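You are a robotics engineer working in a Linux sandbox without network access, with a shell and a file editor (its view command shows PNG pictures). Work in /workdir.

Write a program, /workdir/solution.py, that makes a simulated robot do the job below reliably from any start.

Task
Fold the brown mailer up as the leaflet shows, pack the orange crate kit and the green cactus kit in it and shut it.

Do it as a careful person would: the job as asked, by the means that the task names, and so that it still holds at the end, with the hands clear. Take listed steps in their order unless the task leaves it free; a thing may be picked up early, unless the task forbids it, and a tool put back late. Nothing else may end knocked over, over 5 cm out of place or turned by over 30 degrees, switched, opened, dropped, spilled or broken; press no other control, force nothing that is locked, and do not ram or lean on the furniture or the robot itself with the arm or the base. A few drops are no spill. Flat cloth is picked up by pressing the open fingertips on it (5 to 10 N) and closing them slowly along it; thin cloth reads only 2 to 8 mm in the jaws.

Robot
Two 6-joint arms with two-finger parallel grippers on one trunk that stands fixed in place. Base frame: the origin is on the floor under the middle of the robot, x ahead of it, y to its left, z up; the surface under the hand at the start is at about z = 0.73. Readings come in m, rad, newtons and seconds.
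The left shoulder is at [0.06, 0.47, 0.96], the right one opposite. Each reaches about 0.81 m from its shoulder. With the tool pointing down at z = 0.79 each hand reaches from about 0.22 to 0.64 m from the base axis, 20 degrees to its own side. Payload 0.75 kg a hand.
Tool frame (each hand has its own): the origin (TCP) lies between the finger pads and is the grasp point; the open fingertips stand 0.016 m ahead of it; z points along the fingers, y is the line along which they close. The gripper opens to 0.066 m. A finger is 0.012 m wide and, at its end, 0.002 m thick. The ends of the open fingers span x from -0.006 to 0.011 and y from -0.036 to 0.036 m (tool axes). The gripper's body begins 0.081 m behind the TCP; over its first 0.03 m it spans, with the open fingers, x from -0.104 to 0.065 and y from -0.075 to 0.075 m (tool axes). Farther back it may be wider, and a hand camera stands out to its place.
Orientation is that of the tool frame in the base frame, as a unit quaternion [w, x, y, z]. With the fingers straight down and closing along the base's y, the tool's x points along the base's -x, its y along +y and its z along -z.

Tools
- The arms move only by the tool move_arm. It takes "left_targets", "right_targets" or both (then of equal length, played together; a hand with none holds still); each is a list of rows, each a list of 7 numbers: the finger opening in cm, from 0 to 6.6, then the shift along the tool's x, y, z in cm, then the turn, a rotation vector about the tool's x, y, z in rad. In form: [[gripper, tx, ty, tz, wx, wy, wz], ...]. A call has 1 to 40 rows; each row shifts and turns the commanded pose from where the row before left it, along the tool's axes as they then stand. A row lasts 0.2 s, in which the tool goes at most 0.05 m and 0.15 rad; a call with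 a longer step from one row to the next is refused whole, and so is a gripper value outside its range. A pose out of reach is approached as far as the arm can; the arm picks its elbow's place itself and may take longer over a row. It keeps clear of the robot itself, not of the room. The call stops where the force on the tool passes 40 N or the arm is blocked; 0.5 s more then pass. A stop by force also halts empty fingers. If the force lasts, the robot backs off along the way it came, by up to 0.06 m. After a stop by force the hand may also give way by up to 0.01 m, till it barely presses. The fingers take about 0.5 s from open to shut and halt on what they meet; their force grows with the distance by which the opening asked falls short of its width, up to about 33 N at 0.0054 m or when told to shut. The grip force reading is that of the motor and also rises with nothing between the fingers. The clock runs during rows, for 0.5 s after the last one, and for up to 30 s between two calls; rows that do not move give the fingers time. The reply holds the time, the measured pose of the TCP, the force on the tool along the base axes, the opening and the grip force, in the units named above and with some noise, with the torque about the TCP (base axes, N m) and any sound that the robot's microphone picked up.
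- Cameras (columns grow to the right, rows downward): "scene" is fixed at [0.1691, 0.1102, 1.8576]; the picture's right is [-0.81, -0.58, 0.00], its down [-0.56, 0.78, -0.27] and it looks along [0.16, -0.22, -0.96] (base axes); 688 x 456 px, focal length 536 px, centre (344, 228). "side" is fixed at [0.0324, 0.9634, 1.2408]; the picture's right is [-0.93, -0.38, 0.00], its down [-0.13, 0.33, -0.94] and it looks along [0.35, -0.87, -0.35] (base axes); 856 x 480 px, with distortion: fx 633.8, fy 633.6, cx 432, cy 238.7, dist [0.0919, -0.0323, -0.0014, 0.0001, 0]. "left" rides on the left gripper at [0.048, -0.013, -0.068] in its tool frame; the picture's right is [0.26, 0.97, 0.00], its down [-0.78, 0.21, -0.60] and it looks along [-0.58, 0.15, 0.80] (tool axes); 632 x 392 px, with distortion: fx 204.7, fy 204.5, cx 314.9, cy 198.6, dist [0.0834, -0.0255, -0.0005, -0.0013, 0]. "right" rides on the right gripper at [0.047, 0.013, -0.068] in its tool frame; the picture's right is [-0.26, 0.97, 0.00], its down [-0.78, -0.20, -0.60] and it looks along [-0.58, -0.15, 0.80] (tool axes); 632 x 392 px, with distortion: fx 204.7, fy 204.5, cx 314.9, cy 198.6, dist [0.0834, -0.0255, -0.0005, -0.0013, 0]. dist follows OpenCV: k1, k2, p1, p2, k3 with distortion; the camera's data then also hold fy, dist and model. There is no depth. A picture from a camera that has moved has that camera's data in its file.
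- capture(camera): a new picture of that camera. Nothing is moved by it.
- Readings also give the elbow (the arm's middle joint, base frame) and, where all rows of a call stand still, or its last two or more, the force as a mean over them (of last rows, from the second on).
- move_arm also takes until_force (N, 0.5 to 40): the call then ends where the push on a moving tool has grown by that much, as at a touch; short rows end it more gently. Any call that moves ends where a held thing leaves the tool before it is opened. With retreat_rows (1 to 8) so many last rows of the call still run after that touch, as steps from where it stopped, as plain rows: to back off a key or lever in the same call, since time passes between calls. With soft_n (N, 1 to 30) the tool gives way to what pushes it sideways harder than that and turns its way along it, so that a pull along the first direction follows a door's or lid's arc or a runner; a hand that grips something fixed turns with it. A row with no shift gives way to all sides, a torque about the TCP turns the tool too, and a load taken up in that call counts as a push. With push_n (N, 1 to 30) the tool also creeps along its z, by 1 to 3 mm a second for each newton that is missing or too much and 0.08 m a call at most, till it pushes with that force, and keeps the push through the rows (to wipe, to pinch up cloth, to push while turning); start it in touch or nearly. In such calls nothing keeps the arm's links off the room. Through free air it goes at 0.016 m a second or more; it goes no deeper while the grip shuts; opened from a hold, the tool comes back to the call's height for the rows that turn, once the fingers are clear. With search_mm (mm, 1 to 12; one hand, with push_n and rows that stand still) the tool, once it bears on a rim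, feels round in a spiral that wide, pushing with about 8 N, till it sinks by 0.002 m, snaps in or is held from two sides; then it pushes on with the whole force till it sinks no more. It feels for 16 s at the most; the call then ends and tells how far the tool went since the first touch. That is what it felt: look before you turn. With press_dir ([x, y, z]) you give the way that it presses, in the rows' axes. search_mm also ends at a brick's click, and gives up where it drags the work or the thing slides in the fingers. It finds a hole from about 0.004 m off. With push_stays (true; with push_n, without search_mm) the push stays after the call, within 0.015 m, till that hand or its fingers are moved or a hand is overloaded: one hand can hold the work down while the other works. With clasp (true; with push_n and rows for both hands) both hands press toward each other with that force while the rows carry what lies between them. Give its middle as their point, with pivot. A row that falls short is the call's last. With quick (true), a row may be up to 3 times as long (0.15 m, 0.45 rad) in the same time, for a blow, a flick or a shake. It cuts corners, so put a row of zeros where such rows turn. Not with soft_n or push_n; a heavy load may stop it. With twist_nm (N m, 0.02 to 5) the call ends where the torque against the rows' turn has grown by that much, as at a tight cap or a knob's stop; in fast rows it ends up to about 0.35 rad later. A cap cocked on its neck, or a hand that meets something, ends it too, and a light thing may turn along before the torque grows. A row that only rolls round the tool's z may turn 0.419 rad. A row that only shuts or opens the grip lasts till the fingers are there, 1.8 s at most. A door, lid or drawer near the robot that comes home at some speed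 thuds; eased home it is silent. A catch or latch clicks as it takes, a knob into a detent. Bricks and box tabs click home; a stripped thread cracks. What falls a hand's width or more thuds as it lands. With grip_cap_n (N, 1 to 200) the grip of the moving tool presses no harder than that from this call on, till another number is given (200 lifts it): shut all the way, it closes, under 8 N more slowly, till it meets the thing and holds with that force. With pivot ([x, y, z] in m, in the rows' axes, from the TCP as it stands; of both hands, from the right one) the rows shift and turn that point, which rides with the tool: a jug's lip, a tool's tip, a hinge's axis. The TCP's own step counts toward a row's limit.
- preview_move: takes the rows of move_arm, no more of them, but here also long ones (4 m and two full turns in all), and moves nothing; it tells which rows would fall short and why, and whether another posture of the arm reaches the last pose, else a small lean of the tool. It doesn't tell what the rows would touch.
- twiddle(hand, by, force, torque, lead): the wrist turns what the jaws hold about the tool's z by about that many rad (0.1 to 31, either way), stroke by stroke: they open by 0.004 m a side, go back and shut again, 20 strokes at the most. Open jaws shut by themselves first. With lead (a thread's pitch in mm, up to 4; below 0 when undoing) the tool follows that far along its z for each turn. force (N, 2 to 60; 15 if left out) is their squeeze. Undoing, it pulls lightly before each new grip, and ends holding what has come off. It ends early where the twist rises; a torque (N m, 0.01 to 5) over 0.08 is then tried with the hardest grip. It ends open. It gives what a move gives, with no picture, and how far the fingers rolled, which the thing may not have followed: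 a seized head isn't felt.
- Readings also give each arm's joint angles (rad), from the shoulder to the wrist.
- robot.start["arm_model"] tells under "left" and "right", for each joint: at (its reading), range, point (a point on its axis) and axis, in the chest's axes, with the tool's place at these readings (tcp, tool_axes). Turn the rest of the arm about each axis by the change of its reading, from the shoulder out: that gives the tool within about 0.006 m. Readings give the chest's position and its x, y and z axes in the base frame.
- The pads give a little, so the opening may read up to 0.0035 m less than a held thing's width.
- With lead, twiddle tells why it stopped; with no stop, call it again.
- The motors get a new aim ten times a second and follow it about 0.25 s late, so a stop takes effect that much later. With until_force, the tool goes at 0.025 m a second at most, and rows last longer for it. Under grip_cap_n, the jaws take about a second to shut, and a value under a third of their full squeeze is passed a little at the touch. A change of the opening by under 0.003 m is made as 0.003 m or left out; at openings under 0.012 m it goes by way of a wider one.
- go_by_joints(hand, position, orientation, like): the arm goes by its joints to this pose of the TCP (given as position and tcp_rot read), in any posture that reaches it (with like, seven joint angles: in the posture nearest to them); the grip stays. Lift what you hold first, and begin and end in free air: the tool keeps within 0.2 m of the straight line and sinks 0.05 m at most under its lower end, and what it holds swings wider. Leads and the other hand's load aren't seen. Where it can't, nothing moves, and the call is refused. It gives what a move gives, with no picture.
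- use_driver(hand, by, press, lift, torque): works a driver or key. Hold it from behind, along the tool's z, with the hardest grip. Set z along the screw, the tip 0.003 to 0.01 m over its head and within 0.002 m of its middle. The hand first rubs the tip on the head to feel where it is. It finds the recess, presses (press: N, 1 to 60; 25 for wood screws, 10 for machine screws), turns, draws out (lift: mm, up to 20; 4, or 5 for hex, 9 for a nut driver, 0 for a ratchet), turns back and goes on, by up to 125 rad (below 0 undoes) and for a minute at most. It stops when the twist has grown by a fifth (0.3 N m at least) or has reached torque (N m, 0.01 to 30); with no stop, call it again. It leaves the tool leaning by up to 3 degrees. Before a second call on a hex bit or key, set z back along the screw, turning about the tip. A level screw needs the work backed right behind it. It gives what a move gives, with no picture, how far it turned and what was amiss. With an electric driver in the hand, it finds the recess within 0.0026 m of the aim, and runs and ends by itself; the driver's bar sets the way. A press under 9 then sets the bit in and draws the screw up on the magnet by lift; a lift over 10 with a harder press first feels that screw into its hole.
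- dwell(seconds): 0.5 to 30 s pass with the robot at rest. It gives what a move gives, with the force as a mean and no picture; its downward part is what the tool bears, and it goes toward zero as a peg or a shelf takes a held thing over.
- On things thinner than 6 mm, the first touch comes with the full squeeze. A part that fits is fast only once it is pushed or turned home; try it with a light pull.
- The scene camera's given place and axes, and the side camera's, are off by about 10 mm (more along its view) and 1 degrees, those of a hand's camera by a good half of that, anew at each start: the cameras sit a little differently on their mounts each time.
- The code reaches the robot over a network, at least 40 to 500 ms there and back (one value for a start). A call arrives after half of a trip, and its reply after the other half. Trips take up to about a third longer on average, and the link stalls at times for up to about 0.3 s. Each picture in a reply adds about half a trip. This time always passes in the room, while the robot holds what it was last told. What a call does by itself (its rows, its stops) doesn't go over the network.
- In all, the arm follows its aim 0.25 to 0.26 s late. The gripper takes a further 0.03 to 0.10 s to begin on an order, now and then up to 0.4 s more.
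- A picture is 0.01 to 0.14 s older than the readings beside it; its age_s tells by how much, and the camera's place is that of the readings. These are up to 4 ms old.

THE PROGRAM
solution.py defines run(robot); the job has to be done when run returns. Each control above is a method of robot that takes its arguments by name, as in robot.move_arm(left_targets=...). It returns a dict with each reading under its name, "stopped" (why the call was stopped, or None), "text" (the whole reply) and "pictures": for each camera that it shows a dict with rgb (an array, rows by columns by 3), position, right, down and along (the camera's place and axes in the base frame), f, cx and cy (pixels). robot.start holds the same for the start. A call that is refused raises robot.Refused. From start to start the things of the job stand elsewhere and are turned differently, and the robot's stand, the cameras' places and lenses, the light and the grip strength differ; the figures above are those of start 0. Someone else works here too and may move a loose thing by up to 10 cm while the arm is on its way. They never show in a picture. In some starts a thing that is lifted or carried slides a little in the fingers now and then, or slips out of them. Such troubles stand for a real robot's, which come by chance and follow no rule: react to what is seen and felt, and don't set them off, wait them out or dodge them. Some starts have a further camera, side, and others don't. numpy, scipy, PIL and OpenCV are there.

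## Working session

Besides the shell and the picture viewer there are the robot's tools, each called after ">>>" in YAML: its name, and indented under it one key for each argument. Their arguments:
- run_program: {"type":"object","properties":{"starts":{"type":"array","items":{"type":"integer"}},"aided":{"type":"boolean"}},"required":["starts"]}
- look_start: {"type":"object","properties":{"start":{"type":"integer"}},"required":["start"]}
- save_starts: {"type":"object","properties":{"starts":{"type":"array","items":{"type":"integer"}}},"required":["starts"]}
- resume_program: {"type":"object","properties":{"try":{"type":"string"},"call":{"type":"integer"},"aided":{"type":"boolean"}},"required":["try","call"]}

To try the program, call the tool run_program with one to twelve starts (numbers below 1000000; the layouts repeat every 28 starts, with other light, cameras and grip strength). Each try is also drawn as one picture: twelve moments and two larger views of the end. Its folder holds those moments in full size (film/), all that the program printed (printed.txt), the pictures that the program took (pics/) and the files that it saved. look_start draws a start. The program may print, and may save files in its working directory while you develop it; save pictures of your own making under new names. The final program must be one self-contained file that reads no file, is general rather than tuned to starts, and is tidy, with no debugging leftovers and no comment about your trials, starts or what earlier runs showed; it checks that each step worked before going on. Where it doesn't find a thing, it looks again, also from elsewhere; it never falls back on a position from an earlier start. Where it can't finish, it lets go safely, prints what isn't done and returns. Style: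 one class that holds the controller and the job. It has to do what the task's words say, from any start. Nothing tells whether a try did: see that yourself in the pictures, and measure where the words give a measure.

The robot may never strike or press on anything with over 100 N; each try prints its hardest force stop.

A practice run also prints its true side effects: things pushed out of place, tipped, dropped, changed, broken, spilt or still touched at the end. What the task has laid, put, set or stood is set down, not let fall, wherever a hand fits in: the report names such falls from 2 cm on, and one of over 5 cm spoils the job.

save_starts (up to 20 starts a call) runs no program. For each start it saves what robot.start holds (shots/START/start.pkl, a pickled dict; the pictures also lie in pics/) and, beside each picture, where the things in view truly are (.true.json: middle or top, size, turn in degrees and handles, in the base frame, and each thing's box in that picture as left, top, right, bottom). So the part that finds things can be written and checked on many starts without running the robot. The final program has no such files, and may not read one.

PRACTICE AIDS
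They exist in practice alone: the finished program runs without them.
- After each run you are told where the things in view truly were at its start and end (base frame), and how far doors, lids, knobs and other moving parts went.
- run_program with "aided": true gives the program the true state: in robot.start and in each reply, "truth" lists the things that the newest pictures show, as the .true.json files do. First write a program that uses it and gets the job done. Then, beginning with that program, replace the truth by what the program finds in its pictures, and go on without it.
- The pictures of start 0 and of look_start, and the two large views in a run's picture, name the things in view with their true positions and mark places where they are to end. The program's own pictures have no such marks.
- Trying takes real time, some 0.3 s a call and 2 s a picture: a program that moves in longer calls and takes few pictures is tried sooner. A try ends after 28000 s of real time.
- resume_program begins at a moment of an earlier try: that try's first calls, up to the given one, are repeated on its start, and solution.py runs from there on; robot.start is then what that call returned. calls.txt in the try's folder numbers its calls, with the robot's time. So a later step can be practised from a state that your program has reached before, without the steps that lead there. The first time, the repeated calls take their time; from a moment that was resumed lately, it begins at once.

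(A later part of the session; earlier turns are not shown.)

```bash
cd /workdir && cat src/l_init.py src/m_motion.py src/n_seeing.py src/n_tracking.py
```

```text
class Init:
    def __init__(self, robot):
        self.robot = robot
        self.heard = ""
        self.state = np.zeros(len(SPREAD))
        self.spread = np.diag(SPREAD ** 2)
        self.unsure = UNSURE
        self.fold = dict.fromkeys(PANELS, 0.0)      # each panel's angle on its crease
        self.last_seen = dict(self.fold)
        self.flat = {own(hand, name) for hand in HANDS for name in SIDE_FLAP}       # the side flaps not yet lifted
        self.touched = set()                        # the creases that the present step works on
        self.latched = set()                        # the sides whose tabs have clicked home
        self.on_rim = set()                         # the hand that steadies the box by a side wall
        self.kits = {}                              # where the kits were last seen
        self.held = None                            # the hand that holds a kit, the kit, and the grasp
        self.tried = set()                          # the kits that were taken to the box
        self.setup_arms()
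class Motion:
    def setup_arms(self):
        self.readings = self.robot.start
        model = self.readings["arm_model"]
        self.shoulder = {h: pose(np.add(self.readings["chest position"], model[h]["point"][1])) for h in HANDS}
        self.joints = {}
        self.trail = {h: np.array([STICK, -STICK]) for h in HANDS}    # behind the aim, either way
        self.way = {h: np.zeros(6) for h in HANDS}
        self.note(self.readings)
        self.aim = {h: self.read_tcp(h) for h in HANDS}
        self.goal = {h: (self.tip(h), OPEN, np.zeros(3)) for h in HANDS}
        self.planned = dict(self.joints)

    def note(self, reply):
        self.readings = reply
        for h in HANDS:
            read = np.delete(reply[h + "_joint angles"], 2) * [SIDE[h], 1, 1, SIDE[h], 1, SIDE[h]]
            self.joints[h] = inverse(inv(self.shoulder[h]) @ self.read_tcp(h) @ pose(FINGERTIP), read)

    def read_tcp(self, hand):
        w, x, y, z = self.readings[hand + "_tcp_rot"]
        return pose(self.readings[hand + "_position"], Rotation.from_quat([x, y, z, w]).as_matrix())

    def tip(self, hand, joints=None, state=None):
        """Where the fingertips' middle truly is."""
        offset, stand, _ = (self.state if state is None else state)[PART[hand]].reshape(3, 6)
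        return self.shoulder[hand] @ nudge(stand) @ forward((self.joints[hand] if joints is None else joints) + offset)[0]

    def sampled(self, hand, keys, speed, spin):
        """The way through the key frames (pose, opening, force), cut into rows."""
        rows, last = [], self.goal[hand]
        for key in keys:
            key = key if isinstance(key, tuple) else (key,)
            frame = key[0]
            gap = key[1] if len(key) > 1 and key[1] is not None else last[1]
            force = np.array(key[2], float) if len(key) > 2 else np.zeros(3)
            distance, angle = apart(last[0], frame)
            count = int(np.ceil(max(distance / speed / 0.2, angle / spin / 0.2, norm(force - last[2]) / 8, 0.5)))
            for share in np.arange(1, count + 1) / count:
                rows.append((between(last[0], frame, share), last[1] + share * (gap - last[1]),
                             last[2] + share * (force - last[2])))
            last = (frame, gap, force)
        return rows

    def aims(self, hand, rows):
        """What to command so that the soft, sticking joints follow these rows."""
        shoulder, q, way = self.shoulder[hand], self.planned[hand], self.way[hand]
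        offset, stand, _ = self.state[PART[hand]].reshape(3, 6)
        for frame, gap, force in rows:
            wanted = inverse(inv(shoulder @ nudge(stand)) @ frame, q + offset) - offset
            load = GIVE * (forward(wanted)[1].T @ force)
            way = np.clip(way + wrap(wanted - q) / 0.002, -1, 1)
            q = wanted
            up, down = self.trail[hand]
            trail = (up + down) / 2 + way * (up - down) / 2
            aim = leaned(shoulder @ forward(q + load + trail)[0], shoulder[:3, 3])
            yield aim @ pose(-FINGERTIP), gap, q, way

    def move(self, speed=0.2, spin=0.65, rest=0, free=False, grip=None, **paths):
        """Plays the hands' paths together; a path that is not played in full is an error."""
        rows = {h: self.sampled(h, p if isinstance(p, list) else [p], speed, spin) for h, p in paths.items()}
        count = max(map(len, rows.values())) + rest
        plans = {h: list(self.aims(h, r + r[-1:] * (count - len(r)))) for h, r in rows.items()}
        still = {h: (self.aim[h], self.goal[h][1]) for h in HANDS}
        for h in plans:
            self.goal[h], self.planned[h], self.way[h] = rows[h][-1], *plans[h][-1][2:]
        whole = self.play([still | {h: plans[h][i][:2] for h in plans} for i in range(count)], list(plans), grip)
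        if not whole:
            stopped = self.readings["stopped"]
            for h in HANDS if stopped else plans:
                if not stopped:
                    self.resync(h)
                self.aim[h], self.planned[h] = self.read_tcp(h), self.joints[h]
                self.goal[h] = (self.tip(h), self.goal[h][1], np.zeros(3))
            raise RuntimeError(stopped or "a pose is out of reach")
        for h in plans if free else ():
            _, _, q, way = plans[h][-1]
            error = np.clip(wrap(q - self.joints[h]), -0.01, 0.01) * (STICK > 0)
            self.trail[h] += 0.35 * error * np.array([way > 0.9, way < -0.9])

    def play(self, stations, hands, grip):
        """Commands these poses and openings in turn.

        Card that slides out from between the jaws is no reason to give up, nor is a single force stop:
        much of the force that is read is the joints' own friction.
        """
        options, excuses = {} if grip is None else {"grip_cap_n": grip}, "left the tool|force on the tool"
        while stations:
            table, leads_to = {h: [] for h in hands}, []
            for i, station in enumerate(stations):
                sizes = [apart(self.aim[h], station[h][0]) for h in hands]
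                parts = int(np.ceil(max(max(d / 0.049, a / 0.148, 0.5) for d, a in sizes)))
                if len(leads_to) + parts > 40:
                    break
                leads_to += [i] * parts
                for h in hands:
                    start, (end, gap) = self.aim[h], station[h]
                    for share in np.arange(1, parts + 1) / parts:
                        here = between(start, end, share)
                        step = inv(self.aim[h]) @ here
                        table[h].append([min(max(gap * 100, 0), 6.6), *step[:3, 3] * 100, *rotvec(step[:3, :3])])
                        self.aim[h] = here
            reply = self.robot.move_arm(**{h + "_targets": t for h, t in table.items()}, **options)
            self.note(reply)
            self.heard += reply["text"]
            stop = re.search(rf"row (\d+).*({excuses})", reply["stopped"] or "")
            if stop:
                self.aim = {h: self.read_tcp(h) for h in HANDS}
                stations, hands, options = stations[leads_to[min(int(stop[1]), len(leads_to)) - 1]:], HANDS, {}
                excuses = "left the tool" if "force" in stop[2] else excuses
            elif reply["stopped"] or "short" in reply["text"] or "out of reach" in reply["text"]:
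                return False
            else:
                stations = stations[leads_to[-1] + 1:]
        return True

    def grip(self, hand, gap, cap=200):
        """Works the jaws alone and waits for them. Returns their opening."""
        self.goal[hand] = (self.goal[hand][0], gap, self.goal[hand][2])
        self.play([{h: (self.aim[h], self.goal[h][1]) for h in HANDS}] * 2, [hand], cap)
        return self.readings[hand + "_finger_gap"]

    def resync(self, hand):
        """Has the robot take up a hand's pose anew, so that what it commands is again what is reckoned with here."""
        try:
            self.note(self.robot.go_by_joints(hand=hand, position=list(self.readings[hand + "_position"]),
                                              orientation=list(self.readings[hand + "_tcp_rot"]),
                                              like=list(self.readings[hand + "_joint angles"])))
        except self.robot.Refused:
            return
        self.aim[hand] = self.read_tcp(hand)

    def lag(self, hand):
        return apart(self.tip(hand), self.goal[hand][0])[0]

    def at_ease(self, hand, frame, bend=0.35):
        """Whether the arm takes this pose well within its limits, with the gripper off the robot's plate."""
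        q = inverse(inv(self.shoulder[hand]) @ frame)
        return (q[1] < 1.11 and 0.58 < q[2] < 2.85 and bend < q[4] < 2.0 and max(abs(q[3]), abs(q[5])) < 2.8
                and plate_room(frame)[0] > 0.01)

    def reaching(self, hand, point, roll, steepest):
        """The steepest pose, pointing away from the shoulder, that takes the fingertips to a point; or None."""
        x, y, _ = point - self.shoulder[hand][:3, 3]
        frames = (pose(point, facing(np.degrees(np.arctan2(y, x)), slope, roll * SIDE[hand]))
                  for slope in range(steepest, 44, -2))
        return next((frame for frame in frames if self.at_ease(hand, frame, 0.2)), None)
class Seeing:
    def capture(self, camera):
        """A picture, with what is needed to place its camera."""
        picture = dict(self.robot.capture(camera=camera)["pictures"][camera], camera=camera)
        picture["given"] = given_pose(picture)
        if camera in HANDS:
            picture["joints"] = self.joints[camera]
            picture["given"] = inv(self.read_tcp(camera) @ pose(FINGERTIP)) @ picture["given"]
        return picture

    def camera_pose(self, picture, state=None):
        state = self.state if state is None else state
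        camera = picture["camera"]
        if camera in HANDS:
            return self.tip(camera, picture["joints"], state) @ nudge(state[PART[camera]][12:]) @ picture["given"]
        return picture["given"] @ nudge(state[PART[camera]])

    def mailer(self, state=None):
        x, y, yaw = (self.state if state is None else state)[PART["mailer"]]
        return pose([x, y, TABLE], rot([0, 0, yaw]))

    def derivative(self, function, *parts):
        base = function(self.state)
        jacobian = np.zeros((len(base), len(self.state)))
        for part in parts:
            for i in range(PART[part].start, PART[part].stop):
                jacobian[:, i] = (function(self.state + 1e-5 * np.eye(len(self.state))[i]) - base) / 1e-5
        return jacobian

    def correct(self, jacobian, miss, noise):
        """A Kalman step."""
        gain = self.spread @ jacobian.T @ inv(jacobian @ self.spread @ jacobian.T + noise)
        self.state = self.state + gain @ miss
        self.spread = self.spread - gain @ jacobian @ self.spread
        self.spread = (self.spread + self.spread.T) / 2

    def doubt(self, shift, degrees):
        """The mailer may have moved by about so much."""
        part = PART["mailer"]
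        self.spread[part, part] += np.diag([shift, shift, rad(degrees)]) ** 2
        self.unsure = np.maximum(self.unsure, [shift, rad(degrees)])

    def find_blank(self, picture, anywhere):
        """Searches a picture for the flat blank, all over the table or near where it should be: its x, y and yaw."""
        x, y, yaw = self.state[PART["mailer"]]
        if anywhere:
            yaws, centre, reach = rad(np.arange(-180, 180, 3)), (0.4, -0.05), 0.4
        else:
            yaws, centre, reach = yaw + rad(np.arange(-9, 10, 1.5)), (x, y), 0.07
        return search_blank(picture, self.camera_pose(picture), yaws, centre, reach)[1:]

    def measure_flat(self, picture, guess=None):
        """Learns from a picture of the flat blank. Returns how well it matched."""
        def blank(state):
            return inv(self.camera_pose(picture, state)) @ self.mailer(state)

        def deviation(state):
            change = inv(expected) @ blank(state)
            return np.r_[change[:3, 3], rotvec(change[:3, :3])]

        expected = blank(self.state)
        jacobian = self.derivative(deviation, picture["camera"], "mailer")
        floor = np.diag(mm(0.4, 0.4, 0.4, 1.5, 1.5, 1.5) ** 2)
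        spread = jacobian @ self.spread @ jacobian.T + floor
        start = np.zeros(6)
        if guess is not None:
            start = deviation(np.r_[self.state[:-3], guess])
        rough = np.sqrt(spread[0, 0] + spread[1, 1]) > 0.003
        scales = (6, 6, 4, 4, 3, 3, 2, 2, 1.4, 1, 1) if rough else (3, 2, 2, 1.4, 1, 1)
        move, information, likeness = fit_blank(picture, expected @ nudge(start), spread, scales)
        if likeness > ALIKE:
            noise = inv(information + 1e-3 * inv(spread))
            change = nudge(start) @ nudge(move)
            miss = np.r_[change[:3, 3], rotvec(change[:3, :3])] + noise @ inv(spread) @ move
            self.correct(jacobian, miss, noise + floor)
        return likeness

    def measure_fingers(self, pictures):
        """Learns the camera's mount from where the open fingertips show in its pictures."""
        picture, hand = pictures[0], pictures[0]["camera"]

        def tips(state):
            return inv(nudge(state[PART[hand]][12:]) @ picture["given"])

        def expected(state):
            return pixels(picture, apply(tips(state), TIP_CORNERS)).ravel()

        bright = np.max([p["rgb"][..., 0] for p in pictures], 0).astype(np.float32)
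        miss = find_tip_corners(picture, bright, tips(self.state)).ravel() - expected(self.state)
        jacobian, noise = self.derivative(expected, hand), 0.8 ** 2 * np.eye(8)
        if miss @ inv(jacobian @ self.spread @ jacobian.T + noise) @ miss < 60:
            self.correct(jacobian, miss, noise)
        return miss
# The gripper as blocks in the fingertips' frame (mm): two corners of each. A finger's y counts from its pad.
FINGER = [((-6, -1, 1), (6, 3, 0)), ((-29, -1, -72), (29, 32, -100))]
BLOCKS = [((-26, -77, -95), (24, 77, -135)), ((-116, -24, -98), (-20, 24, -168)), ((-50, -45, -130), (45, 45, -245))]
CAMERA_BLOCK = ((25, -30, -66), (66, 30, -104))


class Tracking:
    def robot_parts(self, hand):
        """Clouds of points whose hulls cover an arm: its fingers first."""
        tip, q = self.tip(hand), self.joints[hand]
        finger = np.vstack([block(part, self.readings[hand + "_finger_gap"]) for part in FINGER])
        parts = [apply(tip, part) for part in (finger, finger * [1, -1, 1], *map(block, BLOCKS + [CAMERA_BLOCK]))]
        elbow = apply(self.shoulder[hand], rot([0, 0, q[0]]) @ rot([0, q[1] + UPPER_ARM_BEND, 0]) @ [0, 0, UPPER_ARM])
        ball = 0.04 * np.array([(np.cos(a) * ray(b)).tolist() + [np.sin(a)] for a in (-1, 0, 1) for b in range(0, 360, 45)])
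        return parts + [np.vstack([ball + end for end in (elbow, apply(tip, [0, 0, -HAND - FINGERTIP[2]]))])]

    def view(self, camera):
        """A picture, and the part of it that the robot leaves free."""
        view = self.capture(camera)
        back = inv(self.camera_pose(view))
        free = np.zeros(view["rgb"].shape[:2], np.uint8)
        free[4:-4, 4:-4] = 1
        for hand in HANDS:
            for part in self.robot_parts(hand)[:2 if hand == camera else None]:
                points = apply(back, part)
                at = np.clip(pixels(view, points[points[:, 2] > 0.005]), -5000, 5000).astype(np.int32)
                if len(at) > 2:
                    cv2.fillConvexPoly(free, cv2.convexHull(at), 0)
        return dict(view, back=back, free=cv2.erode(free, np.ones((7, 7) if camera in HANDS else (3, 3))))

    def look(self, *names):
        """Sees where the mailer stands and how its creases are; the named ones may be far from what is expected."""
        self.touched.update(names)
        views = [with_edges(self.view(camera)) for camera in ("scene", *HANDS)]
        expect(self.track(views, names), "the mailer is not to be seen")
        return views

    def track(self, views, names):
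        """Fits the mailer to the views: near where it should be or, failing that, farther and farther off.

        If the named creases were to be bent, it is also tried whether they have stayed as they were.
        """
        def fit(start, fold):
            expected = np.r_[place, rad([fold[name] for name in NAMES[1:]])]
            shape = fit_shape(views, start, expected, slack)
            if norm((shape - start)[:3] * [1, 1, 0.15]) > 0.005:
                shape = fit_shape(views, shape, expected, slack)
            return likeness_of(views, shape), shape

        fixed = {own(hand, part) for hand in self.latched for part in (*LATCHED, "front", "back")} | self.flat
        slack = np.array([0.7 if name in fixed | {"floor"} else 15 if name in names else 3 for name in NAMES])
        sure = np.maximum.reduce([slack, slack[PARENTS], slack[PARENTS[PARENTS]]]) < 4
        place = self.state[PART["mailer"]]
        hoped = np.r_[place, rad([self.fold[name] for name in NAMES[1:]])]
        best = (0.07, None)
        for shift, swing in (3 * np.array(self.unsure), (0.12, rad(45)), (0.14, np.pi)):
            start = search_place(views[:1] if shift > 0.06 else views, hoped, 0.2 + 0.8 * sure, shift, swing)
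            fits = [best, fit(start, self.fold)]
            if any(abs(self.fold[name] - self.last_seen[name]) > 15 for name in names):
                likeness, shape = fit(start, self.last_seen)
                self.note_down(f"hoped {fits[1][0]:.2f} unchanged {likeness:.2f}")
                fits.append((likeness - 0.03, shape))
            best = max(fits, key=lambda one: one[0])
            if best[0] > 0.13:
                break
        self.likeness, shape = best
        if shape is not None:
            self.state[PART["mailer"]], self.unsure = shape[:3], UNSURE
            self.fold.update(dict(zip(NAMES[1:], np.degrees(shape[3:]))) | dict.fromkeys(self.flat, 0.0))
            self.last_seen = dict(self.fold)
        return shape is not None
```

```bash
cd /workdir && cat src/o_hands.py src/p_blank.py src/q_kits.py
```

```text
WORK = pose([0.338, -0.045, TABLE], turn(2, -90))      # where the blank is folded: its lid away from the robot


class Hands:
    def spot(self, hand, point, azimuth=180, slope=90, roll=90, frame=None):
        """A fingertip pose in the mailer's frame (mm, degrees), given for the right hand, mirrored for the left."""
        mirror = np.diag([SIDE[hand], 1, 1])
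        tool = mirror @ facing(azimuth, slope, roll) @ np.diag([1, SIDE[hand], 1])
        return (self.mailer() if frame is None else frame) @ pose(mirror @ mm(*point), tool)

    def toward(self, hand, vector):
        """A direction in the mailer's frame, given for the right hand, in base axes."""
        return self.mailer()[:3, :3] @ np.multiply(vector, [SIDE[hand], 1, 1])

    def beside(self, hand, frame, *by):
        return shifted(frame, self.toward(hand, mm(*by)))

    def angle(self, hand, name):
        return self.fold[own(hand, name)]

    def on(self, hand, name, point, change):
        """Where a point of a panel (mm, in the flat blank) goes if some creases change; all as for the right hand."""
        mirror = np.array([SIDE[hand], 1, 1])
        fold = self.fold | {own(hand, key): angle for key, angle in change.items()}
        return folded(own(hand, name), point * mirror, fold) * mirror

    def nip(self, hand, name, point, heading, change=(), up=1, back=0, lift=0):
        """A pose with the pads on a panel's faces and the fingers pointing along a heading in its plane."""
        mirror = np.diag([SIDE[hand], 1, 1])
        along, across = np.r_[ray(heading), 0], np.array([0, 0, up])
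        tool = mirror @ np.c_[np.cross(across, along), across, along] @ np.diag([1, SIDE[hand], 1])
        fold = self.fold | {own(hand, key): angle for key, angle in dict(change).items()}
        place = mirror @ (mm(*point, 1.5 + lift) - along * back / 1000)
        return self.mailer() @ panel_frames(fold)[own(hand, name)] @ pose(place, tool)

    def route(self, hand, frames):
        """These poses, with more between them so that the wrist's joints turn evenly and it never passes straight."""
        back = inv(self.shoulder[hand])
        last = self.goal[hand][0]
        q = inverse(back @ last, self.planned[hand])
        for frame in frames:
            end = inverse(back @ frame)
            count = int(np.abs(end - q)[3:].max() / 0.4) + 1
            for share in np.arange(1, count) / count:
                here, joints = back @ between(last, frame, share), q + share * (end - q)
                for _ in range(6):
                    here[:3, :3] = between(here, forward(joints)[0], 0.6)[:3, :3]
                    joints[:3] = inverse(here)[:3]
                yield self.shoulder[hand] @ pose(here[:3, 3], forward(joints)[0][:3, :3])
            yield frame
            last, q = frame, end

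    def fly(self, gap=None, rest=0, **goals):
        """A move through free air."""
        paths = {h: [(frame, gap) for frame in self.route(h, g if isinstance(g, list) else [g])]
                 for h, g in goals.items()}
        self.move(speed=0.24, spin=0.72, rest=rest, free=True, **paths)

    def stand_by(self, *hands):
        """Takes hands to where they are clear of the mailer and see it."""
        distance, angle = apart(self.mailer(), WORK)
        frame = self.mailer() if distance < 0.09 and angle < 0.35 else WORK
        self.fly(gap=0.04, **{h: self.spot(h, (190, -10, 160), 180, 72, 60, frame) for h in hands})
        for hand in hands:
            if self.lag(hand) > 0.007:
                self.probe("resync")
                self.resync(hand)
                self.move(**{hand: self.goal[hand]})
                self.probe("resynced")

    def hold(self, hand, point, *tool, gap=0, force=16):
        """Presses the fingertips on the card that lies flat, after a last look from above."""
        self.fly(gap=gap, **{hand: raised(self.spot(hand, (*point, 3), *tool), 30)})
        self.look()
        frame = self.spot(hand, (*point, 3), *tool)
        self.move(speed=0.06, **{hand: [frame, (frame, gap, [0, 0, -force])]})

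    def lift(self, *hands, by=60):
        """Takes the force off, then rises."""
        self.move(speed=0.15, **{h: [self.goal[h][0], raised(self.goal[h][0], by)] for h in hands})

    def slide(self, hand, by):
        """Slides what the hand presses on, with a lighter touch and making up for what friction holds back.

        Returns how far the fingertips went.
        """
        frame, gap, force = self.goal[hand]
        start, end, pull = self.tip(hand), shifted(frame, by), 12 * (0.3 * unit(by) - [0, 0, 1])
        self.move(speed=0.1, **{hand: [(frame, gap, pull), (end, gap, pull)]})
        for _ in range(2):
            short = (by - (self.tip(hand) - start)[:3, 3]) * [1, 1, 0]
            if norm(short) > 0.003:
                end = shifted(end, np.clip(short, -0.012, 0.012))
                self.move(speed=0.05, **{hand: (end, gap, pull)})
        went = (self.tip(hand) - start)[:2, 3]
        self.move(**{hand: (shifted(frame, np.r_[went, 0]), gap, force)})
        return went

    def drag(self, hand, place, within=0.012):
        """Slides the mailer, under the hand that holds it, to a place that it is too far from."""
        way = place - self.state[PART["mailer"]][:2]
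        if norm(way) > within:
            self.state[PART["mailer"]][:2] += self.slide(hand, np.r_[way, 0])
            self.doubt(0.004 + 0.05 * norm(way), 2 + 20 * norm(way))
            self.look()

    def pinch(self, hand):
        """Shuts the jaws. Returns whether there is one layer of card between them."""
        return 0.0008 < self.grip(hand, 0) < 0.004

    def swinger(self, hand, name, place, roll, slope=79):
        """Makes key frames that put the outer pad's tip under a panel, at a radius and angle about its crease."""
        _, point, axis, _ = PANELS[own("right", name)]
        out = np.array([-axis[1], axis[0], 0])
        crease = np.r_[point + place * np.abs(axis), 0]
        azimuth = np.degrees(np.arctan2(-out[1], -out[0]))

        def key(radius, angle, height=0.0, push=0.0, gap=OPEN, down=0.0):
            root, tip = self.on(hand, name, crease + np.outer([0, radius], out), {name: angle})
            frame = self.spot(hand, tip + [0, 0, height], azimuth, slope, roll)
            across = frame[:3, 1] * np.sign(frame[2, 1])
            return shifted(frame, across * gap / 2), gap, self.toward(hand, push * unit(root - tip) - [0, 0, down])
        return key

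    def pry(self, hand, key, reach, degrees, squeeze):
        """Lifts a flat panel by its edge: the pad stands on the table, presses on the edge and swings up with it."""
        self.fly(gap=OPEN, **{hand: key(reach + 4, 0, 25)[0]})
        self.look()
        self.move(speed=0.04, **{hand: [key(reach + 4, 0), key(reach + 4, 0, down=9)]})
        frame, gap, force = self.goal[OTHER[hand]]

        def braced(*keys):
            return {hand: list(keys), OTHER[hand]: [(frame, gap, force - 0.8 * k[2] * [1, 1, 0]) for k in keys]}

        self.move(**braced(*[key(reach, 0, push=share * squeeze, down=7 - 3 * share) for share in (0.25, 0.5, 0.75, 1)]))
        self.probe("squeezed")
        self.move(**braced(*[key(reach, angle, 0, squeeze) for angle in np.linspace(5, degrees, int(degrees / 6))]))
        degrees += min(np.degrees(self.lag(hand) / reach * 1000), 20)
        self.move(**braced(key(reach, degrees, 0, squeeze), key(reach, degrees), key(reach + 10, degrees, 4),
                           key(reach + 20, degrees, 8)))

    def crease(self, hand, name, point, heading, up, top, rest, upright=0):
        """Takes a flap of the lid by its faces, bends it to `top` and follows it as it springs back to `rest`.

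        Meanwhile the back wall may be drawn upright by some degrees.
        """
        def at(angle, back=0, drawn=0):
            return self.nip(hand, name, point, heading, {name: angle, "back": self.fold["back"] + drawn}, up, back)

        self.fly(gap=0.04, **{hand: at(self.angle(hand, name), 60)})
        self.look(own(hand, name))
        start = self.angle(hand, name)
        self.move(speed=0.12, **{hand: [at(start, 50), at(start)]})
        expect(self.pinch(hand), f"the jaws missed the {name}")
        there, back = np.linspace([start, 0, 0], [top, 0, upright], 9), np.linspace([top, 0, upright], [rest, 0, 0], 5)
        self.move(speed=0.08, **{hand: [at(*key) for key in (*there, *back)]})
        self.fold[own(hand, name)] = rest
        self.grip(hand, 0.03)
        self.move(speed=0.15, **{hand: at(rest, 60)})

    def try_move(self, **paths):
        """A move that need not get all the way. Returns whether it did."""
        try:
            self.move(**paths)
        except RuntimeError as error:
            self.probe(f"cut short: {error}")
            return False
        return True

    def withdraw(self):
        """Lets go of everything and backs both hands out, along their fingers, to above the mailer."""
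        self.on_rim.clear()
        if self.held:
            self.put_away()
        self.try_move(**{h: self.tip(h) for h in HANDS})
        gaps = {h: min(max(self.goal[h][1], self.readings[h + "_finger_gap"] + 0.008), OPEN) for h in HANDS}
        self.try_move(rest=2, **{h: (self.goal[h][0], gaps[h]) for h in HANDS})
        for hand in sorted(HANDS, key=lambda h: -self.tip(h)[2, 3]):
            frame = self.goal[hand][0]
            here = apply(inv(self.mailer()), frame[:3, 3])
            if abs(here[0]) < 0.17 or here[2] < 0.1:
                back = np.clip((0.11 - here[2]) / max(-frame[2, 2], 0.1), 0.05, 0.11)
                frame = frame @ pose([0, 0, -back])
                frame = shifted(frame, [0, 0, max(TABLE + 0.11 - frame[2, 3], 0)])
                self.try_move(speed=0.1, **{hand: frame})
            self.try_move(**{hand: shifted(frame, [0, -SIDE[hand] * 0.06, 0.02])})
        self.stand_by(*HANDS)
VIEWS = [((120, 0, 170), 180, 90, 45), ((150, 40, 60), 180, 90, 0), ((130, 90, 70), 180, 85, -55),
         ((110, 30, 75), 205, 58, 50), ((140, 30, 60), 180, 85, 130), ((120, 30, 85), 95, 62, 40)]


# Where the hands wait so that the table shows from above.
ASIDE = [(400, -30, 200), (520, -90, 220), (190, -30, 260)]


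def centred(yaw):
    """The flat blank, turned to this yaw, between the robot and the leaflet; while askew, farther from the mat."""
    outline = np.vstack([corners(name) for name in PANELS]) @ rot([0, 0, yaw]).T
    middle = [0.421, WORK[1, 3] - 0.035 * min(abs(wrap(yaw - rad(-90))) / rad(25), 1), TABLE]
    return pose(middle - (outline.min(0) + outline.max(0)) * [0.5, 0.5, 0], rot([0, 0, yaw]))


class Blank:
    def step_aside(self, *hands, place=ASIDE[0]):
        self.fly(gap=OPEN, rest=1, **{h: self.spot(h, place, 180, 85, 0, WORK) for h in hands})

    def find_mailer(self):
        """Searches the whole table for the flat blank."""
        for place in ASIDE:
            self.step_aside(*HANDS, place=place)
            for camera in ("scene", *HANDS):
                picture = self.capture(camera)
                self.state[PART["mailer"]] = self.find_blank(picture, True)
                self.doubt(0.03, 5)
                if self.measure_flat(picture) > ALIKE:
                    return True
        return False

    def viewpoints(self, hand):
        """The poses for calibrating a hand, as far over toward the blank as it gets with ease."""
        way = np.clip(apply(self.mailer(), mm(0, 55, 0)) - apply(WORK, mm(0, 55, 0)), mm(-20, -220, 0), mm(40, 40, 0))
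        frames = [[shifted(self.spot(hand, *view, WORK), share * way) for view in VIEWS] for share in np.linspace(1, 0, 9)]
        return next((some for some in frames if all(self.at_ease(hand, frame) for frame in some)), frames[-1])

    def calibrate(self):
        """Learns how the arms and cameras differ from their readings, from views of the flat blank."""
        pictures = [self.capture("scene")]
        for left, right in zip(*map(self.viewpoints, HANDS)):
            self.fly(gap=OPEN, rest=2, left=left, right=right)
            pictures += [self.capture(h) for h in HANDS]
        for hand in HANDS:
            self.measure_fingers([p for p in pictures if p["camera"] == hand])
        matched = []
        pictures.sort(key=lambda p: ("scene", "right", "left").index(p["camera"]))
        for again in (False, True):
            for picture in [p for p in pictures if "used" not in p]:
                guess = self.find_blank(picture, False) if again or picture["camera"] not in matched else None
                likeness = self.measure_flat(picture, guess)
                self.note_down(f"{picture['camera'][0]}{likeness:.2f}")
                if likeness > ALIKE:
                    picture["used"] = True
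                    matched.append(picture["camera"])
        self.probe("calibrated")
        return min(map(matched.count, HANDS)) >= 3

    def in_place(self):
        distance, angle = apart(self.mailer(), WORK)
        return distance < 0.015 and angle < rad(4)

    def place_blank(self):
        """Slides the flat blank to the middle with one hand, then turns it square under both."""
        for _ in range(12):
            if self.in_place():
                return True
            yaw, hub = self.state[PART["mailer"]][2], apply(self.mailer(), mm(0, 55, 3))
            if apart(self.mailer(), centred(yaw))[0] > 0.04:
                hand = min(HANDS, key=lambda h: norm(hub - self.shoulder[h][:3, 3]))
                plans = [({hand: hub}, 0, share) for share in (1, 0.7, 0.4)]
            else:
                swing = np.clip(wrap(rad(-90) - yaw), -rad(50), rad(50))
                plans = [({h: hub + np.r_[mm(-30, 20) - SIDE[h] * 0.072 * ray(90 - np.degrees(share * swing) / 2), 0]
                           for h in HANDS}, swing, share) for share in (1, 0.7, 0.4)]
            expect(any(self.press_blank(*plan) for plan in plans), "the blank is out of reach")
        return self.in_place()

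    def press_blank(self, points, swing, share):
        """Presses on the flat blank at these points and takes it a share of the way to the middle, turning it.

        Returns whether the hands reach that far.
        """
        def tracks():
            return {h: [self.reaching(h, apply(place @ inv(start), point), 90, 90 if len(points) == 1 else 80)
                        for place in [self.mailer()] + places] for h, point in points.items()}

        def in_reach():
            return all(frame is not None for track in tracks().values() for frame in track)

        start, yaw, down = self.mailer(), self.state[PART["mailer"]][2], np.array([0, 0, -10.0])
        places = [between(start, centred(yaw + part * swing), part) for part in share * np.arange(1, 5) / 4]
        if not in_reach():
            return False
        self.fly(gap=0, **{h: [raised(tracks()[h][0], height) for height in (90, 45)] if h in points
                           else self.spot(h, (260, 20, 150), 180, 75, 60, WORK) for h in HANDS})
        self.look()
        if in_reach() and self.try_move(speed=0.06, **{h: [t[0], (t[0], 0, down)] for h, t in tracks().items()}):
            paths = {}
            for hand, track in tracks().items():
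                track = [shifted(frame, [0, 0, (self.tip(hand) - track[0])[2, 3]]) for frame in track]
                pulls = [down + 5 * (b - a)[:3, 3] / (norm((b - a)[:3, 3]) + 0.0005) for a, b in zip(track, track[1:])]
                paths[hand] = [(frame, 0, pull) for frame, pull in zip(track, pulls[:1] + pulls)]
            if self.try_move(**self.in_step(paths)):
                self.state[PART["mailer"]] = *places[-1][:2, 3], yaw + share * swing
        self.lift(*points, by=70)
        self.doubt(0.015, 9)
        self.look()
        return True

    @staticmethod
    def in_step(paths):
        """Cuts equally long lists of key frames into rows so that the hands pass their keys together."""
        rows = {h: [path[0]] for h, path in paths.items()}
        for i in range(1, len(next(iter(paths.values())))):
            count = int(max(apart(path[i - 1][0], path[i][0])[0] for path in paths.values()) / 0.016) + 1
            for hand, path in paths.items():
                rows[hand] += [(between(path[i - 1][0], path[i][0], (n + 1) / count), *path[i][1:]) for n in range(count)]
        return rows
# Where the kits wait: to the left of the blank, or, from the right hand, where the left one can take over.
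PARKING = {"left": [(0.345, 0.29), (0.345, 0.41), (0.345, 0.47)], "right": [(0.36, 0.02), (0.35, 0.08), (0.42, -0.03)]}


def kit_grasp(tilt, roll=180):
    """The fingertips on a kit's long sides. A kit's frame lies under its middle, with y along it."""
    return pose(mm(0, -0.2 * tilt, 7), facing(90, 90 - tilt, roll))


class Kits:
    def grasps(self, hand, kit, tilts=(13, -13, 25, -25)):
        """The ways in which a hand can take this kit, the least tilted first: the kit's frame and the grasp in it."""
        ways = [(kit @ pose(rotation=turn(2, half)), kit_grasp(tilt)) for tilt in tilts for half in (0, 180)]
        return [(k, g) for k, g in ways if self.at_ease(hand, k @ g) and self.at_ease(hand, raised(k @ g, 60))]

    def find_kit(self, name, hand, near):
        """Where a hand's camera sees a kit that should be near a pose; its frame is turned about like that one."""
        likeness, kit = match_kit(name, self.view(hand), near, 0.04)
        expect(likeness > 0.28, f"the {name} kit is not where it was")
        self.kits[name] = min(kit, kit @ pose(rotation=turn(2, 180)), key=lambda k: apart(k, near)[1])
        return self.kits[name]

    def locate_kit(self, name):
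        """Searches the table for a kit, with the hands elsewhere should they hide it."""
        for place in (None, *ASIDE):
            if place:
                self.step_aside("left", place=place)
            for camera, least in (("scene", 0.28), ("left", 0.42), ("right", 0.42)):
                likeness, kit = match_kit(name, self.view(camera), pose([0.42, 0.12, TABLE]), 0.42)
                if likeness > least:
                    self.kits[name] = kit
                    return kit
        raise RuntimeError(f"the {name} kit is not to be seen")

    def packed(self, name):
        """Whether a kit is seen lying on the floor of the box."""
        floor = self.mailer() @ pose([0, 0, CARD])
        for camera in ("scene", *HANDS):
            likeness, kit = match_kit(name, self.view(camera), floor, 0.06)
            if likeness > 0.2 and np.all(np.abs((inv(floor) @ kit)[:2, 3]) < mm(60, 35)):
                self.note_down(f"{camera} {likeness:.2f} {(inv(floor) @ kit)[:2, 3] * 1000}")
                return True
        return False

    def take(self, hand, name, kit, grasp):
        """Takes a kit from the table, after a last look from just above it."""
        self.fly(gap=OPEN, rest=1, **{hand: [raised(kit @ grasp, 110), raised(kit @ grasp, 45)]})
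        seen = self.find_kit(name, hand, kit)
        expect(apart(seen, kit)[1] < 0.4, f"the {name} kit has been turned")
        self.move(speed=0.08, rest=1, **{hand: [raised(seen @ grasp, 28), seen @ grasp]})
        self.grip(hand, 0, 14)
        expect(self.holds(hand, name), f"the jaws missed the {name} kit")
        self.held = hand, name, grasp
        self.move(speed=0.1, **{hand: raised(seen @ grasp, 30)})

    def holds(self, hand, name):
        return abs(self.readings[hand + "_finger_gap"] - KITS[name][1]) < 0.005

    def set_down(self, hand, name, frame):
        """Lowers a kit straight onto its place and opens the jaws a little."""
        self.move(speed=0.08, rest=2, **{hand: raised(frame, -1)})
        expect(self.holds(hand, name), f"the {name} kit slipped out")
        self.grip(hand, KITS[name][1] + 0.007)
        self.held = None

    def put_away(self):
        """After a mishap: sets a kit that is still in the jaws down on a free place."""
        (hand, name, grasp), self.held = self.held, None
        if self.holds(hand, name):
            put = self.parking(hand, name, grasp)
            self.move(speed=0.1, **{hand: raised(self.goal[hand][0], max(TABLE + 0.1 - self.tip(hand)[2, 3], 0) * 1000)})
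            self.fly(**{hand: [raised(put @ grasp, 95), raised(put @ grasp, 30)]})
            self.set_down(hand, name, put @ grasp)

    def parking(self, hand, name, grasp):
        """A free place for a kit that this hand reaches, and from which the left one can take it again."""
        other = self.kits.get(next(k for k in KITS if k != name))
        places = [p for p in PARKING[hand] if other is None or norm(other[:2, 3] - p) > 0.115]
        puts = [pose([*p, TABLE + 0.001], turn(2, yaw)) for p in places for yaw in (-90, -135, -45, 180, 0, 135, 45, 90)]
        put = next((p for p in puts if self.at_ease(hand, p @ grasp) and self.grasps("left", p, [13])), None)
        expect(put is not None, f"there is no place for the {name} kit")
        return put

    def park(self, name):
        """Brings a kit to the left hand's side of the table, clear of the blank."""
        for _ in range(9):
            kit = self.locate_kit(name)
            if kit[1, 3] > 0.26 and 0.3 < kit[0, 3] < 0.4 and self.grasps("left", kit, [13]):
                return True
            hand = next((h for h in HANDS if self.grasps(h, kit)), None)
            if hand is None:
                self.rake(name, kit)
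                continue
            kit, grasp = self.grasps(hand, kit)[0]
            put = self.parking(hand, name, grasp)
            self.take(hand, name, kit, grasp)
            # The things on the mat stand higher than the kit is carried: the way leads round its corner.
            corner = between(kit, put, 0.5)
            corner[:2, 3] = min(put[0, 3], kit[0, 3]), np.clip(min(kit[1, 3], 0.14), 0.0, put[1, 3])
            way = [corner] if kit[0, 3] > 0.37 and put[1, 3] > 0.14 else []
            self.fly(**{hand: [raised(k @ grasp, 32) for k in way + [put]]})
            self.set_down(hand, name, put @ grasp)
            self.lift(hand, by=90)
            self.kits[name] = put
            if hand == "right":
                self.step_aside(hand)
        return False

    def park_kits(self):
        self.step_aside(*HANDS)
        far = {name: norm((self.locate_kit(name) - self.shoulder["left"])[:2, 3]) for name in KITS}
        return all(self.park(name) for name in sorted(KITS, key=far.get))

    def rake(self, name, kit):
        """Draws a kit that the jaws cannot reach nearer: the fingertips hook behind it, toward its near end."""
        def paths(kit):
            behind, along = (axis * np.sign(axis @ away) for axis in kit[:3, :2].T)
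            for aside, end in ((0, 0.1), (0, 0.3), (0.5, 0.3), (0.8, 0.3), (1, 0.3)):
                touch = kit[:3, 3] + behind * width / 2 - along * length * end + mm(0, 0, 7)
                way = behind - aside * away * (behind @ away)
                points = [touch + way * min(0.023 / (way @ behind), 0.06 / norm(way)), touch]
                points += [touch - unit(behind + [1, 0, 0]) * far for far in (0.025, 0.05)]
                frames = [self.reaching(hand, point, -90, 74) for point in points]
                if all(frame is not None for frame in frames):
                    yield frames

        def best(kit):
            frames = max(paths(kit), key=lambda frames: min(-frames[0][2, 2], 0.86), default=None)
            expect(frames is not None, f"the {name} kit is out of reach")
            return frames

        hand, (length, width, *_) = min(HANDS, key=lambda h: norm((kit - self.shoulder[h])[:2, 3])), KITS[name]
        away = unit((kit - self.shoulder[hand])[:3, 3] * [1, 1, 0])
        view = pose(kit[:3, 3], best(kit)[0][:3, :3]) @ pose(mm(0, 0, -90))
        self.fly(gap=OPEN, rest=1, **{hand: [raised(view, 50), view]})
        frames = best(self.find_kit(name, hand, kit))
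        self.fly(gap=0, **{hand: raised(frames[0], 40)})
        self.move(speed=0.06, **{hand: frames})
        self.move(speed=0.1, **{hand: [between(frames[-1], frames[-2], 0.4), raised(frames[-2], 40), raised(frames[-1], 110)]})
        self.step_aside(hand)

    def bring_box(self):
        """Pushes the finished tray by a side wall, should it no longer stand within both hands' easy reach."""
        way = PACKING_AT - self.state[PART["mailer"]][:2]
        if norm(way) > 0.025:
            hand = "right" if way[1] > 0 else "left"
            self.hold_rim(hand)
            self.drag(hand, PACKING_AT)
            self.leave_rim(hand)
            self.stand_by(hand)

    def pack(self, name):
        """Lays a kit on the floor of the box, lengthwise from front to back."""
        def put():
            return self.mailer() @ pose(mm(KITS[name][3], 5, 3)) @ grasp

        if name in self.tried and self.packed(name):
            return True
        self.bring_box()
        expect(self.park(name), f"the {name} kit cannot be reached")
        ways = self.grasps("left", self.kits[name], [13])
        kit, grasp = min(ways, key=lambda way: apart(way[0], self.mailer())[1])
        self.take("left", name, kit, grasp)
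        self.tried.add(name)
        self.fly(rest=1, left=[self.beside("left", put(), 190, -15, 30), self.beside("left", put(), 190, -40, 88)])
        expect(self.holds("left", name), f"the {name} kit slipped out")
        likeness, kit = match_kit(name, self.look()[1], self.tip("left") @ inv(grasp), 0.016)
        self.note_down(f"held {likeness:.2f} {(grasp @ inv(self.tip('left')) @ kit)[:2, 3] * 1000}")
        if likeness > 0.3:
            grasp = pose([0, -(grasp @ inv(self.tip("left")) @ kit)[1, 3], 0]) @ grasp
        self.fly(left=self.beside("left", put(), 0, -22, 85))
        self.move(speed=0.08, left=put() @ pose(mm(0, 0, -55)))
        self.set_down("left", name, put())
        self.move(speed=0.1, left=[put() @ pose(mm(0, 0, -50)), self.beside("left", put(), 0, -35, 85)])
        self.fly(left=self.beside("left", put(), 170, -50, 110))
        self.stand_by("left")
        self.look()
        return self.packed(name)
```

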